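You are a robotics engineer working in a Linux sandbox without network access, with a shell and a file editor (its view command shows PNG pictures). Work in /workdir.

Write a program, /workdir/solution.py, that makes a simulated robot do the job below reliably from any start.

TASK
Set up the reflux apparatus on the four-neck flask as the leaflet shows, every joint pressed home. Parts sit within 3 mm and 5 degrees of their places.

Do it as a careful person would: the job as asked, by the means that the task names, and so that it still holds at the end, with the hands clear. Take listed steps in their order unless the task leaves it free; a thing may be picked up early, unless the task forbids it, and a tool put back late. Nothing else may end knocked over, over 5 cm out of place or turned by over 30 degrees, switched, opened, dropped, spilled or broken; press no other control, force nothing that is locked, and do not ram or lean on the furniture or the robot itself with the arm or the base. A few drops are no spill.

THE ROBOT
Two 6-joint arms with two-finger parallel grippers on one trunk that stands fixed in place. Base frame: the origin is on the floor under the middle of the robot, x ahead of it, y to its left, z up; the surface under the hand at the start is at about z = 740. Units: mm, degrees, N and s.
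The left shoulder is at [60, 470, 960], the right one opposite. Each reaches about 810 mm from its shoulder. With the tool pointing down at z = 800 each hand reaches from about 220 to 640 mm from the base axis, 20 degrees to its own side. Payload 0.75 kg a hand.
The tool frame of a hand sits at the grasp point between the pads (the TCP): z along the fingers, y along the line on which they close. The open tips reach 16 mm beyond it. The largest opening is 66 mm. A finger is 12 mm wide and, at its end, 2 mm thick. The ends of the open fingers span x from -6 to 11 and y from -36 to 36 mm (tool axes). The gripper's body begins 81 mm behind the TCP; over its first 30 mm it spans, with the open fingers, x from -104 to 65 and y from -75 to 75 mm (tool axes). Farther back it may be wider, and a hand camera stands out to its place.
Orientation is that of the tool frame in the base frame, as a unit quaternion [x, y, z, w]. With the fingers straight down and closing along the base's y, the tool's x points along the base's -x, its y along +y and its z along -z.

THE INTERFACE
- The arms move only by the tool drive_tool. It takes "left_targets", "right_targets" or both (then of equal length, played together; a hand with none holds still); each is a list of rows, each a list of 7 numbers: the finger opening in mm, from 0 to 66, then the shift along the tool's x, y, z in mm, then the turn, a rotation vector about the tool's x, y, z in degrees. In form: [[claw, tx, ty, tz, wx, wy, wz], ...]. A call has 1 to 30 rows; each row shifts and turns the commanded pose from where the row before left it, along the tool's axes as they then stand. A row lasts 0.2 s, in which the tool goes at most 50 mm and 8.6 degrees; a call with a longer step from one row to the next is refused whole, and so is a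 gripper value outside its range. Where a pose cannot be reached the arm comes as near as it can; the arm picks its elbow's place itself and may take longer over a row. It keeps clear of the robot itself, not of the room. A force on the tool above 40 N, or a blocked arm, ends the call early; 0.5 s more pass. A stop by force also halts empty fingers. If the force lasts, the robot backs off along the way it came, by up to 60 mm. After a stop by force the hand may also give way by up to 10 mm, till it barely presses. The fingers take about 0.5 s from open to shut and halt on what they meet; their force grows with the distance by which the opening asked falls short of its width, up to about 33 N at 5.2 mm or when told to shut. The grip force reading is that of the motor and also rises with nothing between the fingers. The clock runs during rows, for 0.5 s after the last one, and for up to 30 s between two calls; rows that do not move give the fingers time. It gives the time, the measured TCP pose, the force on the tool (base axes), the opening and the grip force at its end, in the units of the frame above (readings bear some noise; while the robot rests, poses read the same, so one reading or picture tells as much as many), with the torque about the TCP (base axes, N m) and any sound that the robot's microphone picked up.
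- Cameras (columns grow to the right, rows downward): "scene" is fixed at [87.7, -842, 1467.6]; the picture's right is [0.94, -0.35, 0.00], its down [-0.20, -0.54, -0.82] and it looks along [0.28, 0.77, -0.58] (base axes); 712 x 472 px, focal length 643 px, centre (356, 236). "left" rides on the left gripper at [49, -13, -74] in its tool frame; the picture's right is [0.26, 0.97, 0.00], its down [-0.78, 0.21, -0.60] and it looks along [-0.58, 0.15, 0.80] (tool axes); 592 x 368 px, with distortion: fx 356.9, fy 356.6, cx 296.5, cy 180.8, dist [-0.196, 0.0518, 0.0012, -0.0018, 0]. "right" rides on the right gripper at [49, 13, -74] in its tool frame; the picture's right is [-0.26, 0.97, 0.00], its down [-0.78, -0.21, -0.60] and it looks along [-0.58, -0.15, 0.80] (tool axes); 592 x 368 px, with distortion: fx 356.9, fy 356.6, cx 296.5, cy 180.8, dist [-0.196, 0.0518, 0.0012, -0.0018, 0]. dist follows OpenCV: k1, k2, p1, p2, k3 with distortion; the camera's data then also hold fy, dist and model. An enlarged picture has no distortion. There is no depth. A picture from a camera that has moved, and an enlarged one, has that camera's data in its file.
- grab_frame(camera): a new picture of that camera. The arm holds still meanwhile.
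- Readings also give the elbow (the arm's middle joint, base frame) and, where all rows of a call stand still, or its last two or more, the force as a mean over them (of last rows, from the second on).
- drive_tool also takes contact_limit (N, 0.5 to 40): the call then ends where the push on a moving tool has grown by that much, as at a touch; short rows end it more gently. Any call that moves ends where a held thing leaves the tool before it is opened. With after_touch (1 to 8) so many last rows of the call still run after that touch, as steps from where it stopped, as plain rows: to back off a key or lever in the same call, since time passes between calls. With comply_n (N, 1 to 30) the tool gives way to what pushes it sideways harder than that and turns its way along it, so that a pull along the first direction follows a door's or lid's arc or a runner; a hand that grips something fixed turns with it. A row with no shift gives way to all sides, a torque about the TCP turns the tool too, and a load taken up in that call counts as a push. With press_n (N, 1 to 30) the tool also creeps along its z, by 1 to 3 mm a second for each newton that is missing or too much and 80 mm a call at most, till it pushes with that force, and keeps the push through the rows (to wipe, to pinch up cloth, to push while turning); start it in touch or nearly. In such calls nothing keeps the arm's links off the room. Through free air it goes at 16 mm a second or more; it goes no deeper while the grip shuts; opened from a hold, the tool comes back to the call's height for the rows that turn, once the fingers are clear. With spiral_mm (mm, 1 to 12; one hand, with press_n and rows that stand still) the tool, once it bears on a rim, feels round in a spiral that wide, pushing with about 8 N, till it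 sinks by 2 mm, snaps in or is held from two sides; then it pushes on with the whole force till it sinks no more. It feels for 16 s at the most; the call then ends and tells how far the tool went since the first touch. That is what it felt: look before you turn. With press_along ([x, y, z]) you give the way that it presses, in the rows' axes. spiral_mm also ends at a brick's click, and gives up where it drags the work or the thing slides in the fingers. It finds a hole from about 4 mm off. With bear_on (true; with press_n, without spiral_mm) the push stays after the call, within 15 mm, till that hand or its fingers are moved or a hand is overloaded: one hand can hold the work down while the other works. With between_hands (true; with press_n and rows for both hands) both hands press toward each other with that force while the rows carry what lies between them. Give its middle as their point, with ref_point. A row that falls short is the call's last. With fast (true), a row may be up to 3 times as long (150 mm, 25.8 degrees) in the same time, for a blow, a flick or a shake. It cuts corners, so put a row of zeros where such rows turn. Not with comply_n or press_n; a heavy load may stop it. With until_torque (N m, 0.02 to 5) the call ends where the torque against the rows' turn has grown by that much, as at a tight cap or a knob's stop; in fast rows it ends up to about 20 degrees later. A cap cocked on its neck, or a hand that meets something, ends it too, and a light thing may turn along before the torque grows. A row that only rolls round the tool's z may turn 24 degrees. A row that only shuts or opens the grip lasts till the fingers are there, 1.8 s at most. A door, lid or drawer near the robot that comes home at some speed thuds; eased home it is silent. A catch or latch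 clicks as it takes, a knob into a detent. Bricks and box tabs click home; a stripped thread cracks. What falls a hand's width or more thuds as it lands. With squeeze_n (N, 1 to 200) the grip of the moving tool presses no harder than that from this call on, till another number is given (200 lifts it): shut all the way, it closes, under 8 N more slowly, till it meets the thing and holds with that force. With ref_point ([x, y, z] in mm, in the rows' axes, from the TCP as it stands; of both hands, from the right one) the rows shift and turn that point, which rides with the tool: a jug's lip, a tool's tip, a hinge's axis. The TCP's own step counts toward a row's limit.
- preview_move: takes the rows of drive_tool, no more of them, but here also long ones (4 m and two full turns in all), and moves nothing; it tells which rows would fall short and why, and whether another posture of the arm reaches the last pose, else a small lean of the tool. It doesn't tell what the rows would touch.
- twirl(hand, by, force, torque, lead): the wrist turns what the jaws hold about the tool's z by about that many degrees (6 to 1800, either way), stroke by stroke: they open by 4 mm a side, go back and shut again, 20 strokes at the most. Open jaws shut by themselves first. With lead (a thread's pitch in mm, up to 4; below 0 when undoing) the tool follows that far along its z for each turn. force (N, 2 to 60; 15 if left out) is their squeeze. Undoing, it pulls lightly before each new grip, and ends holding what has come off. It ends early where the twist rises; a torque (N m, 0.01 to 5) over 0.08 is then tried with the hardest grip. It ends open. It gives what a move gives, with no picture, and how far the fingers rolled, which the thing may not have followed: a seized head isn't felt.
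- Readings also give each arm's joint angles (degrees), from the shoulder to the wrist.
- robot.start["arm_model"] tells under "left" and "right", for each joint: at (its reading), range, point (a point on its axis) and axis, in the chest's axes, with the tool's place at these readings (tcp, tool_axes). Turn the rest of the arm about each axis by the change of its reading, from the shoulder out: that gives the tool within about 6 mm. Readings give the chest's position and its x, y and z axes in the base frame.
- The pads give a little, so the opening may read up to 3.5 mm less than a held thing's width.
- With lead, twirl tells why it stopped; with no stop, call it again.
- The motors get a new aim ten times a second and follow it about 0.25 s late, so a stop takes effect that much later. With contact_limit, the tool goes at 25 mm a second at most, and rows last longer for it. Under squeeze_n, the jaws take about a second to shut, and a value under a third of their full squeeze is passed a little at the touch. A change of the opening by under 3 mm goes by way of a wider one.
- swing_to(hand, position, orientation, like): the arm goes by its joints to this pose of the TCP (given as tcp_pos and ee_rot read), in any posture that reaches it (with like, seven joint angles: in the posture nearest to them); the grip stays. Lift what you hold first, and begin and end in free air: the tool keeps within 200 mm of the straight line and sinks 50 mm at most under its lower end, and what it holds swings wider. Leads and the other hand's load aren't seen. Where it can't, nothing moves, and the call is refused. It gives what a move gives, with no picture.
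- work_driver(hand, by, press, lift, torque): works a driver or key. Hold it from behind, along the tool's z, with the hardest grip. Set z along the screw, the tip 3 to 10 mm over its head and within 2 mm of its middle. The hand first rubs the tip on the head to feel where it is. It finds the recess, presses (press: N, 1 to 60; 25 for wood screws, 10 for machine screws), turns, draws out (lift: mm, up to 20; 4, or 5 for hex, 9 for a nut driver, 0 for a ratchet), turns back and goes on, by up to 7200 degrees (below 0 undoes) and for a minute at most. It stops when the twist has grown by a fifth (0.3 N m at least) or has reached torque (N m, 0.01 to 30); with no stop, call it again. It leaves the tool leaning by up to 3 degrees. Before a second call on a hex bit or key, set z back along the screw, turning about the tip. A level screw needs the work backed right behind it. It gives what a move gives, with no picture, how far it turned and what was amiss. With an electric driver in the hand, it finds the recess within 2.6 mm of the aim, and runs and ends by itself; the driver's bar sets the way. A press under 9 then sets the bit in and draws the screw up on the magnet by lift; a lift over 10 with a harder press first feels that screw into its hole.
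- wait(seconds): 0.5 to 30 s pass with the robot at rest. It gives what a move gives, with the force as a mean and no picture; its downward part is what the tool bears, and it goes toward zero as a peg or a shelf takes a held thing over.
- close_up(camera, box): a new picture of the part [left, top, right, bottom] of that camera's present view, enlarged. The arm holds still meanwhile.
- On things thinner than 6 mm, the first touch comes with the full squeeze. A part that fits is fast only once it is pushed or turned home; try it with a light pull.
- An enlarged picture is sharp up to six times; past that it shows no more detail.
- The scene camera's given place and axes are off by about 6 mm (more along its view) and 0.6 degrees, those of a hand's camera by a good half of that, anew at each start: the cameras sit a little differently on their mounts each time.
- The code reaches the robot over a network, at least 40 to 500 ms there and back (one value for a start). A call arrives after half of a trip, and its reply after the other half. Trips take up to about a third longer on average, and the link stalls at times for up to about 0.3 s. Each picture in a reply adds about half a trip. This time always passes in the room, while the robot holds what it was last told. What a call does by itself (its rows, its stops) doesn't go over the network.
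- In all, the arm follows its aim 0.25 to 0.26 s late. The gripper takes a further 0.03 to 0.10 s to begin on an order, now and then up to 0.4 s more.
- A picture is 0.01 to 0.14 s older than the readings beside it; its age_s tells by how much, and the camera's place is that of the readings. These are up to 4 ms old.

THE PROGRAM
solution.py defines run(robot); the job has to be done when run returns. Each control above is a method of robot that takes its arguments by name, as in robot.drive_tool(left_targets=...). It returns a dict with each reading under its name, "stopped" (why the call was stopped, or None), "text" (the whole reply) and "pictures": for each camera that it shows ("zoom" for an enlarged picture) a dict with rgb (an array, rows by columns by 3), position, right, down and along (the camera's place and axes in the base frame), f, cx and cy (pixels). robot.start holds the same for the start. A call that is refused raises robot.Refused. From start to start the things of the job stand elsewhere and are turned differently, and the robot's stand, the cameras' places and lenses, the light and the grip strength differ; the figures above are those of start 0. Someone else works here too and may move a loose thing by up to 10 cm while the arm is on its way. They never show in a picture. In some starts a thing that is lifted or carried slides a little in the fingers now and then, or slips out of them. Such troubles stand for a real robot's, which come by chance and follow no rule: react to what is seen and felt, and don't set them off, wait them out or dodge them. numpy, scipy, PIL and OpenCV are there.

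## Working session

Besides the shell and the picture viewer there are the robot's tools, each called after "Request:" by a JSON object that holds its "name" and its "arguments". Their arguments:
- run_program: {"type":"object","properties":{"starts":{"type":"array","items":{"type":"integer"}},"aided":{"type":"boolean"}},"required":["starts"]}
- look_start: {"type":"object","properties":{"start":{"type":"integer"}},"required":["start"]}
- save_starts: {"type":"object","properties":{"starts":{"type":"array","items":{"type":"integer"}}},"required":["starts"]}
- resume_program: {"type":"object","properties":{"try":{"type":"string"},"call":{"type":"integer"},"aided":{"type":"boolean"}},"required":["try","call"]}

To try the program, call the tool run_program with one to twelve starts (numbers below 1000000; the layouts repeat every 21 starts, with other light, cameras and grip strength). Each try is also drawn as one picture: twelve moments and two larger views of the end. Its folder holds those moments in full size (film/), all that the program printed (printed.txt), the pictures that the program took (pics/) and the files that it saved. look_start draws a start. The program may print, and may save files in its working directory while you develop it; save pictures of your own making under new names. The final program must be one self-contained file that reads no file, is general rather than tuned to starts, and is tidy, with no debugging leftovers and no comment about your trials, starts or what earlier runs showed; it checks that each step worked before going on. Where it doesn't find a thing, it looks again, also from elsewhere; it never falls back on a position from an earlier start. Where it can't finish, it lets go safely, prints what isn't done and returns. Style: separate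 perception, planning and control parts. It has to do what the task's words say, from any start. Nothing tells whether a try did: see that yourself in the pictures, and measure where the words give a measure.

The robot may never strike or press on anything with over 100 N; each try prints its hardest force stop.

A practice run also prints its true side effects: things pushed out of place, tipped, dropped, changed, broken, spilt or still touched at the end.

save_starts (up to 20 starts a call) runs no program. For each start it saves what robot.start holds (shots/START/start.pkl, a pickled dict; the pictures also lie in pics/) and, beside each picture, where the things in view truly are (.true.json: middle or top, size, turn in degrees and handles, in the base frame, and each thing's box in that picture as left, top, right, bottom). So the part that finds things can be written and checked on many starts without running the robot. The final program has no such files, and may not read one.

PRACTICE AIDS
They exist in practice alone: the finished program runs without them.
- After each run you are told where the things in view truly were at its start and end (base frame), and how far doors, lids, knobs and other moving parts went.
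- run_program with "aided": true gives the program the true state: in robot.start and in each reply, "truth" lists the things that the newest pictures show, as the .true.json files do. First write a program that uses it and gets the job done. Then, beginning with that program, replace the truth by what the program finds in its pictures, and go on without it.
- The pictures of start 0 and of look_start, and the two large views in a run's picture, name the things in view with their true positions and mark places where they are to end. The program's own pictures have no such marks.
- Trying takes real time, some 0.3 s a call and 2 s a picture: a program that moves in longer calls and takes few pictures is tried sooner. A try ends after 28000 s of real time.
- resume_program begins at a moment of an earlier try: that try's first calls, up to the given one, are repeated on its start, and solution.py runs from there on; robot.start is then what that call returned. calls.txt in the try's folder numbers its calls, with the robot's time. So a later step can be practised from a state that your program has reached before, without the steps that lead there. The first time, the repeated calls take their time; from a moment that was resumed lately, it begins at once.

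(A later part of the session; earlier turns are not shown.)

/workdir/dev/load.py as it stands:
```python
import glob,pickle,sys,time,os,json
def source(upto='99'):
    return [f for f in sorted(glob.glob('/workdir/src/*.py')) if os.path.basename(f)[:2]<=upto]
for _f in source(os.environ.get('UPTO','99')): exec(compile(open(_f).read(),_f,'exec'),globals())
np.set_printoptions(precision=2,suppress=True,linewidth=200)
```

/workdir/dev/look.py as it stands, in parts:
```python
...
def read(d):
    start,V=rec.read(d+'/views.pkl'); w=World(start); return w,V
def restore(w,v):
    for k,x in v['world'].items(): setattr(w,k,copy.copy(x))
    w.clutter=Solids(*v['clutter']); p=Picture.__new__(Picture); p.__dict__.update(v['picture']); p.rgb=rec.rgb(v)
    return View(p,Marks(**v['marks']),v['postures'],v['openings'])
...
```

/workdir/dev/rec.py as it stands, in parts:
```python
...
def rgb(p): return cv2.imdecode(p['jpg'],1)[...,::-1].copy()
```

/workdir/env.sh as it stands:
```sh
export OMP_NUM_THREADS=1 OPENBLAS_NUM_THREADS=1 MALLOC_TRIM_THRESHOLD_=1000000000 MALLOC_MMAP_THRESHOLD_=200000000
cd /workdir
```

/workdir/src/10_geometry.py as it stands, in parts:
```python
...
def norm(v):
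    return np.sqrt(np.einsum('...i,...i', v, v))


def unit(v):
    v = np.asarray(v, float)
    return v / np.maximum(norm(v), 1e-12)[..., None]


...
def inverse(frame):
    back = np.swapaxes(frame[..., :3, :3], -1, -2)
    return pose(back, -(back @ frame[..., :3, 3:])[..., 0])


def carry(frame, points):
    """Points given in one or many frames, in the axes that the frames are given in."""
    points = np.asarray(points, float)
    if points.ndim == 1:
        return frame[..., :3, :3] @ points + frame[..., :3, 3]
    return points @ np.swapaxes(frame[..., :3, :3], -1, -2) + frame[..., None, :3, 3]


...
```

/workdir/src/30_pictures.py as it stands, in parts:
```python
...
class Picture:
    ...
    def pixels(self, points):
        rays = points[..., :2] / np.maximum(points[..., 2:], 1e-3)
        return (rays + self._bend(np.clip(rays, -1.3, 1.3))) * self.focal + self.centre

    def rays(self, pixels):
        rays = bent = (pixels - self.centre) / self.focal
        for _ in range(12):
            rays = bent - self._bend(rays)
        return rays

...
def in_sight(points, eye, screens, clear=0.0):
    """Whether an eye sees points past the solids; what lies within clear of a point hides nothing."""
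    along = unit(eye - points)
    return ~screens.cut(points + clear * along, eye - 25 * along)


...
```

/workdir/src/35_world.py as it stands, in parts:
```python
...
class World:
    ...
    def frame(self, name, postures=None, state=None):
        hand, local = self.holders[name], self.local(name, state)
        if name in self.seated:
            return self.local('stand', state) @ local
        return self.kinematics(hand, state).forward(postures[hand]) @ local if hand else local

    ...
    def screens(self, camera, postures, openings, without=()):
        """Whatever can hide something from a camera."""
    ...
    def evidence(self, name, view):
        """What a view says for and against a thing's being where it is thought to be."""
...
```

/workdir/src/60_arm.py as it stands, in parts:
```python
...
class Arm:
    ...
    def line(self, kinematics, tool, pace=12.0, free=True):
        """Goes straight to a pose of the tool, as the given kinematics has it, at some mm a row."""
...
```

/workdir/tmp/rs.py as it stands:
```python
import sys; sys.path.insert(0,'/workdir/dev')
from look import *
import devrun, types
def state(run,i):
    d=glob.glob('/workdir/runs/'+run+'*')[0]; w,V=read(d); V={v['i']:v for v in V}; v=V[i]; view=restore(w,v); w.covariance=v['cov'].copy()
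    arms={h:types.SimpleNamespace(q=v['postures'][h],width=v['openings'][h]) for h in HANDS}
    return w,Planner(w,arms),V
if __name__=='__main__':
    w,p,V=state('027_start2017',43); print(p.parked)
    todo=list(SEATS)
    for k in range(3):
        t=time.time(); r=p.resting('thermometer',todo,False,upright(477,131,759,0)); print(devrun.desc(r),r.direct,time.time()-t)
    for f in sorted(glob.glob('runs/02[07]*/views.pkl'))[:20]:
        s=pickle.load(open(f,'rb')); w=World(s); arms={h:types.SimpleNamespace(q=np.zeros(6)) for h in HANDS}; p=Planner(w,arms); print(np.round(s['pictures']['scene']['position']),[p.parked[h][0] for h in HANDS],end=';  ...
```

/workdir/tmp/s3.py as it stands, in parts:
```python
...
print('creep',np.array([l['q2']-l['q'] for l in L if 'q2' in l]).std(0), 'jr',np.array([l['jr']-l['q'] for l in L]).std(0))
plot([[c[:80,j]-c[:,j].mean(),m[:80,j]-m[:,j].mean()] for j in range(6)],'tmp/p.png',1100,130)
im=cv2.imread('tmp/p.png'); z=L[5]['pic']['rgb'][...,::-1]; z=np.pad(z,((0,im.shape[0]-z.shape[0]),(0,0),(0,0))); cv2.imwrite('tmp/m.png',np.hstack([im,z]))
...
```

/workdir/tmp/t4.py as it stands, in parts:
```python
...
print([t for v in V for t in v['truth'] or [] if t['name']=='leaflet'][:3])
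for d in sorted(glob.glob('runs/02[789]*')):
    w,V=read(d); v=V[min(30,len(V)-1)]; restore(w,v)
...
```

View /workdir/tmp/v.png

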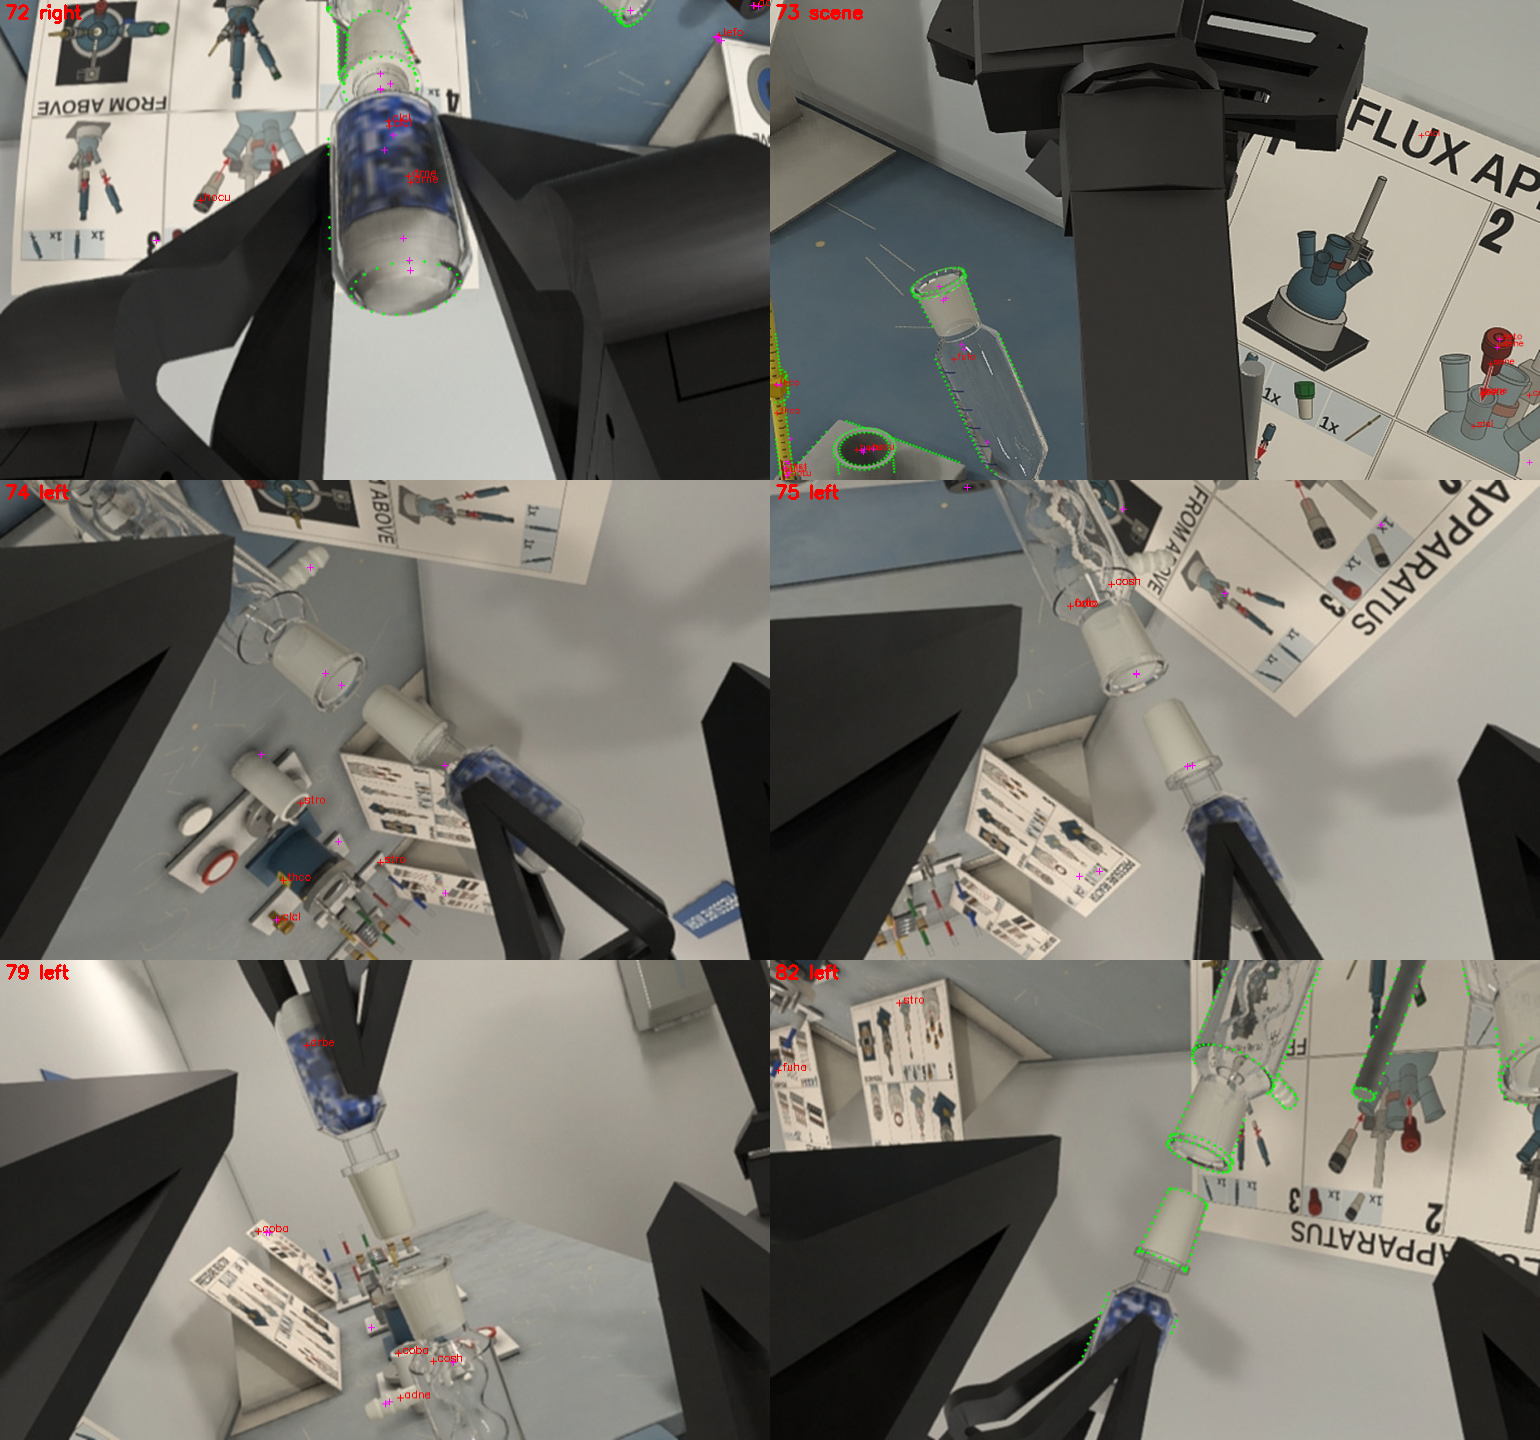

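```bash
cd /workdir && . ./env.sh && cat > tmp/prof.py <<'EOF'
import sys; sys.path.insert(0,'/workdir/tmp')
from rs import *
name=sys.argv[1]; sh=PARTS[name]; out=[]; k=float(sys.argv[2]); N=int(sys.argv[3])
for d in sorted(glob.glob('runs/02[789]*')):
    w,V=read(d)
    for v in V:
        if name not in v['world']['anchors'] or v['cam']=='scene': continue
        for kk,x in v['world'].items(): setattr(w,kk,copy.copy(x))
        F=w.frame(name,v['postures']); eye=w.eye(v['cam'],v['postures']); e=carry(inverse(F),eye[:3,3])-sh.middle*UP
        sc=v['picture']['focal'][0]/norm(e); el=np.degrees(np.arctan2(e[2],norm(e[:2])))
        if abs(el)>30 or sc<1.5: continue
        view=restore(w,v); ev=w.evidence(name,view)
        if ev.fidelity<.74 or ev.outline<60: continue
        side=unit(np.cross(UP,e)); r,z=np.meshgrid(np.arange(-20,20,1/k),np.arange(sh.length+8,-6,-1/k))
        px=view.picture.pixels(carry(inverse(eye)@F,(r[...,None]*side+z[...,None]*UP).reshape(-1,3))).reshape(r.shape+(2,))-.5
        im=cv2.remap(view.picture.rgb[...,::-1],px.astype('f4'),None,cv2.INTER_CUBIC)
        for zz in range(0,int(sh.length)+8,10): cv2.line(im,(0,int((sh.length+8-zz)*k)),(12,int((sh.length+8-zz)*k)),(0,0,255)); cv2.putText(im,str(zz),(0,int((sh.length+8-zz)*k)-2),0,.35,(0,0,255))
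        for rr in range(-15,16,5): cv2.line(im,(int((rr+20)*k),im.shape[0]-10),(int((rr+20)*k),im.shape[0]),(0,0,255))
        cv2.putText(im,'el%.0f s%.1f'%(el,sc),(20,12),0,.45,(0,0,255)); out.append((abs(el)/10-sc-3*ev.fidelity-ev.outline/40,im))
out.sort(key=lambda x:x[0]); print(len(out)); cv2.imwrite('tmp/p.png',np.hstack([o[1] for o in out[:N]]))
EOF
python3 tmp/prof.py 'drying tube' 7 6; python3 dev/look.py 029_start2038 72 73 85 86 87 89
```

```text
7
```

View /workdir/tmp/p.png

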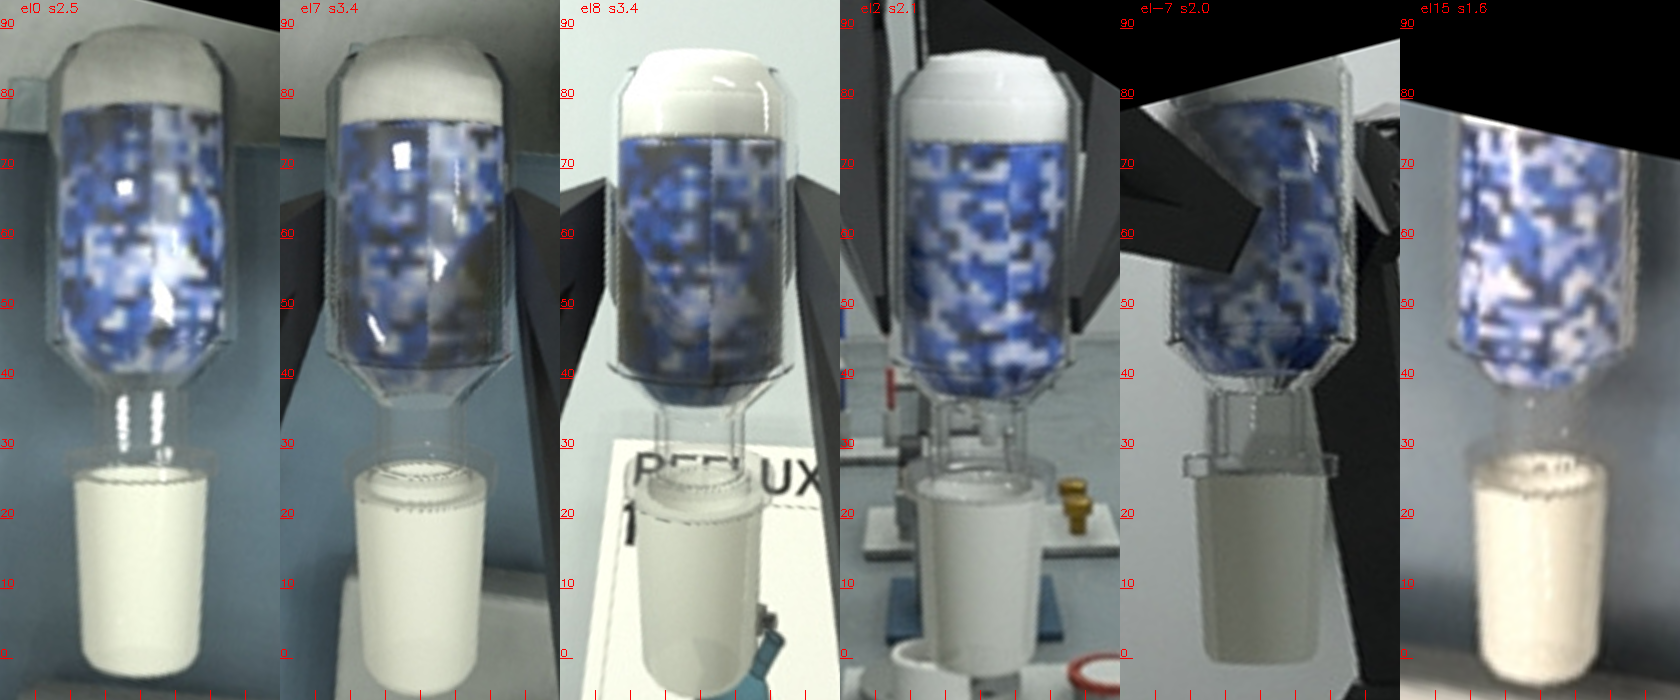

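View /workdir/tmp/v.png

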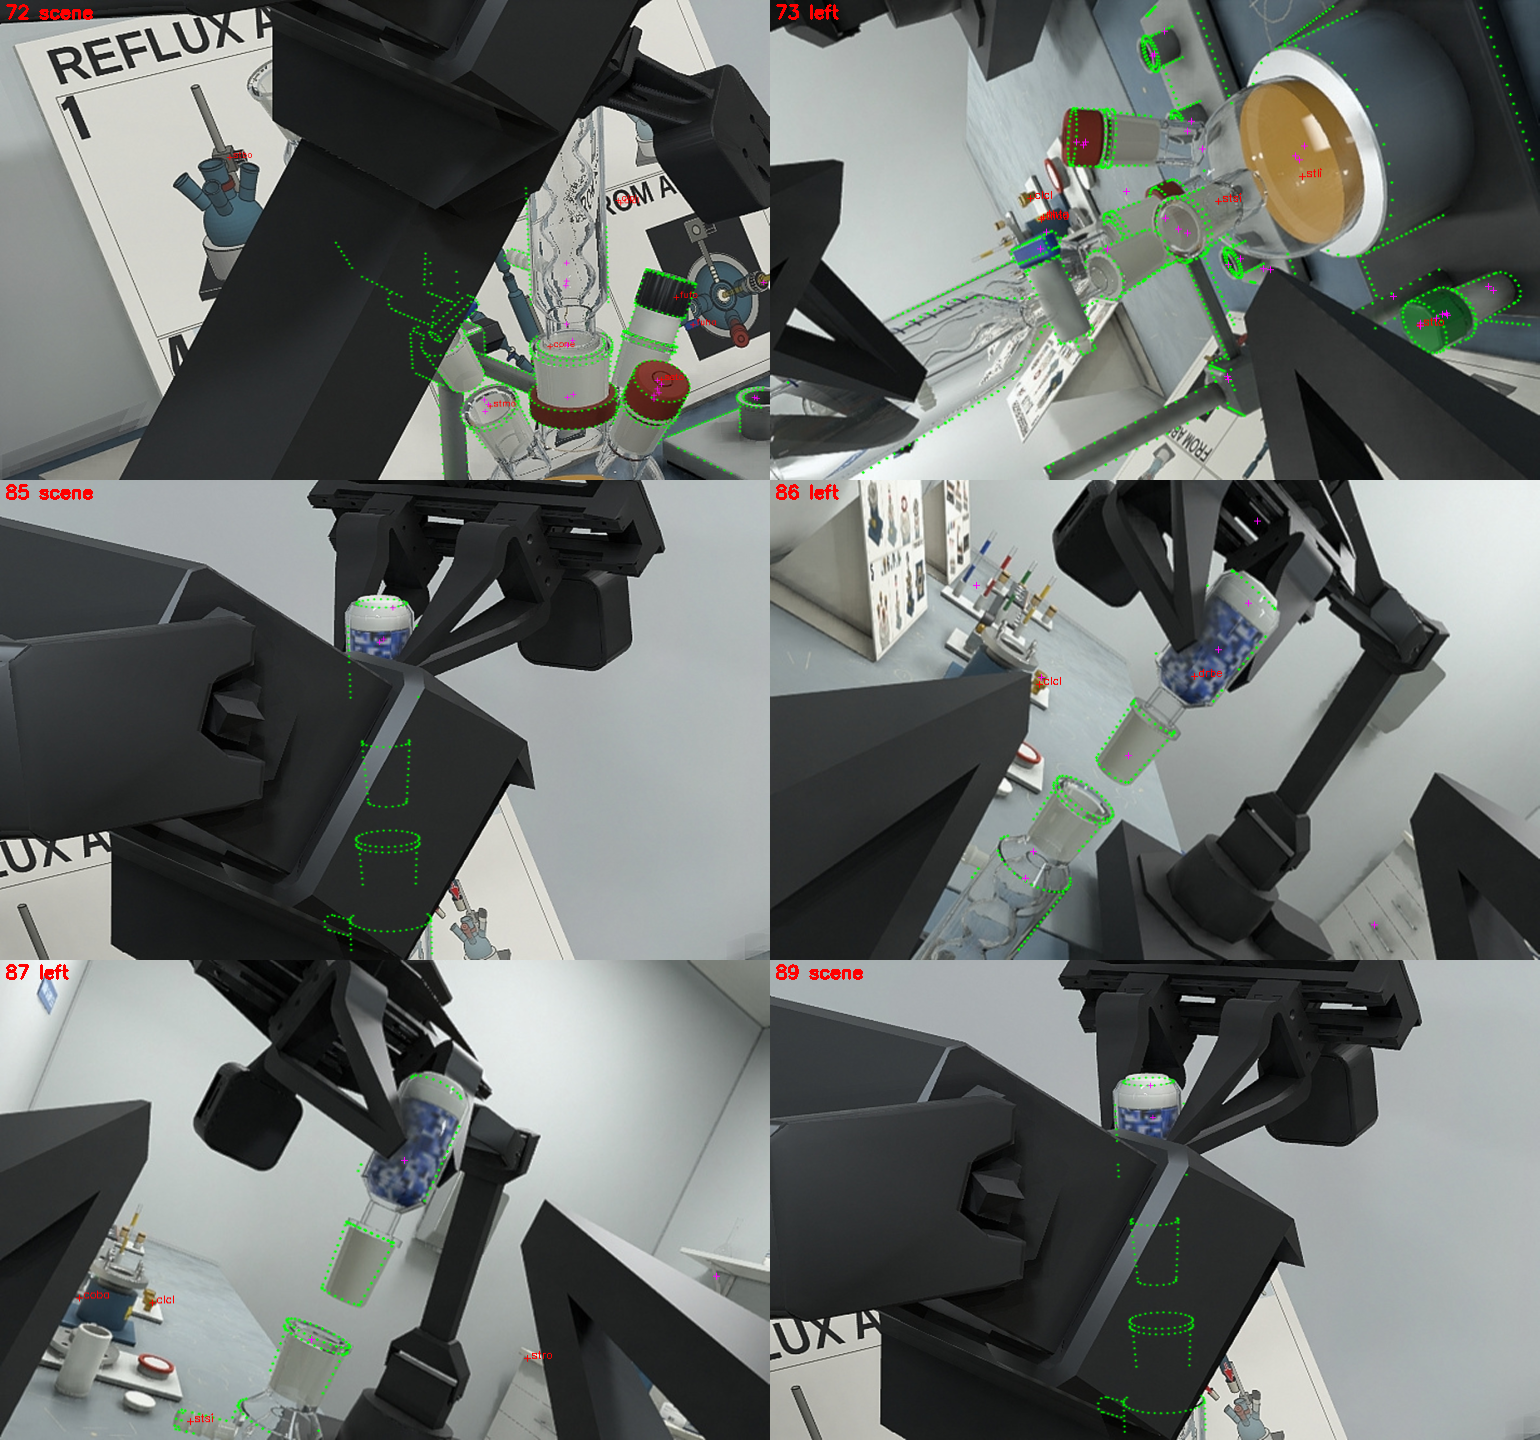

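```bash
cd /workdir && . ./env.sh && cat > tmp/arm.py <<'EOF'
import sys; sys.path.insert(0,'/workdir/tmp')
from rs import *
ims=[]
for run,i in [a.split(':') for a in sys.argv[1:]]:
    w,V=read(glob.glob('runs/'+run+'*')[0]); v=V[int(i)]; view=restore(w,v); p=view.picture; eye=w.eye(p.camera,view.postures)
    sc=w.screens(p.camera,view.postures,view.openings,list(w.anchors)); 
    u=np.stack(np.meshgrid(np.arange(0,p.size[0],2),np.arange(0,p.size[1],2)),-1).astype(float); r=p.rays(u.reshape(-1,2))
    P=carry(eye,np.c_[r,np.ones(len(r))]*1500); m=np.concatenate([~in_sight(x,eye[:3,3],sc) for x in np.array_split(P,20)]).reshape(u.shape[:2]).astype('u1')
    im=(255*(p.rgb[...,::-1]/255)**.6).astype('u1').copy(); cs,_=cv2.findContours(cv2.resize(m,tuple(p.size),interpolation=cv2.INTER_NEAREST),cv2.RETR_LIST,cv2.CHAIN_APPROX_NONE); cv2.drawContours(im,cs,-1,(0,255,0),1)
    ims.append(cv2.resize(im,(770,480)))
ims+=[ims[0]*0]*(len(ims)%2); cv2.imwrite('/workdir/tmp/v.png',np.vstack([np.hstack(ims[i:i+2]) for i in range(0,len(ims),2)]))
EOF
python3 tmp/arm.py 029_start2038:0 029_start2038:85 029_start2038:86 029_start2038:72 029_start2050:0 029_start2046:0
```

```text
(no output)
```

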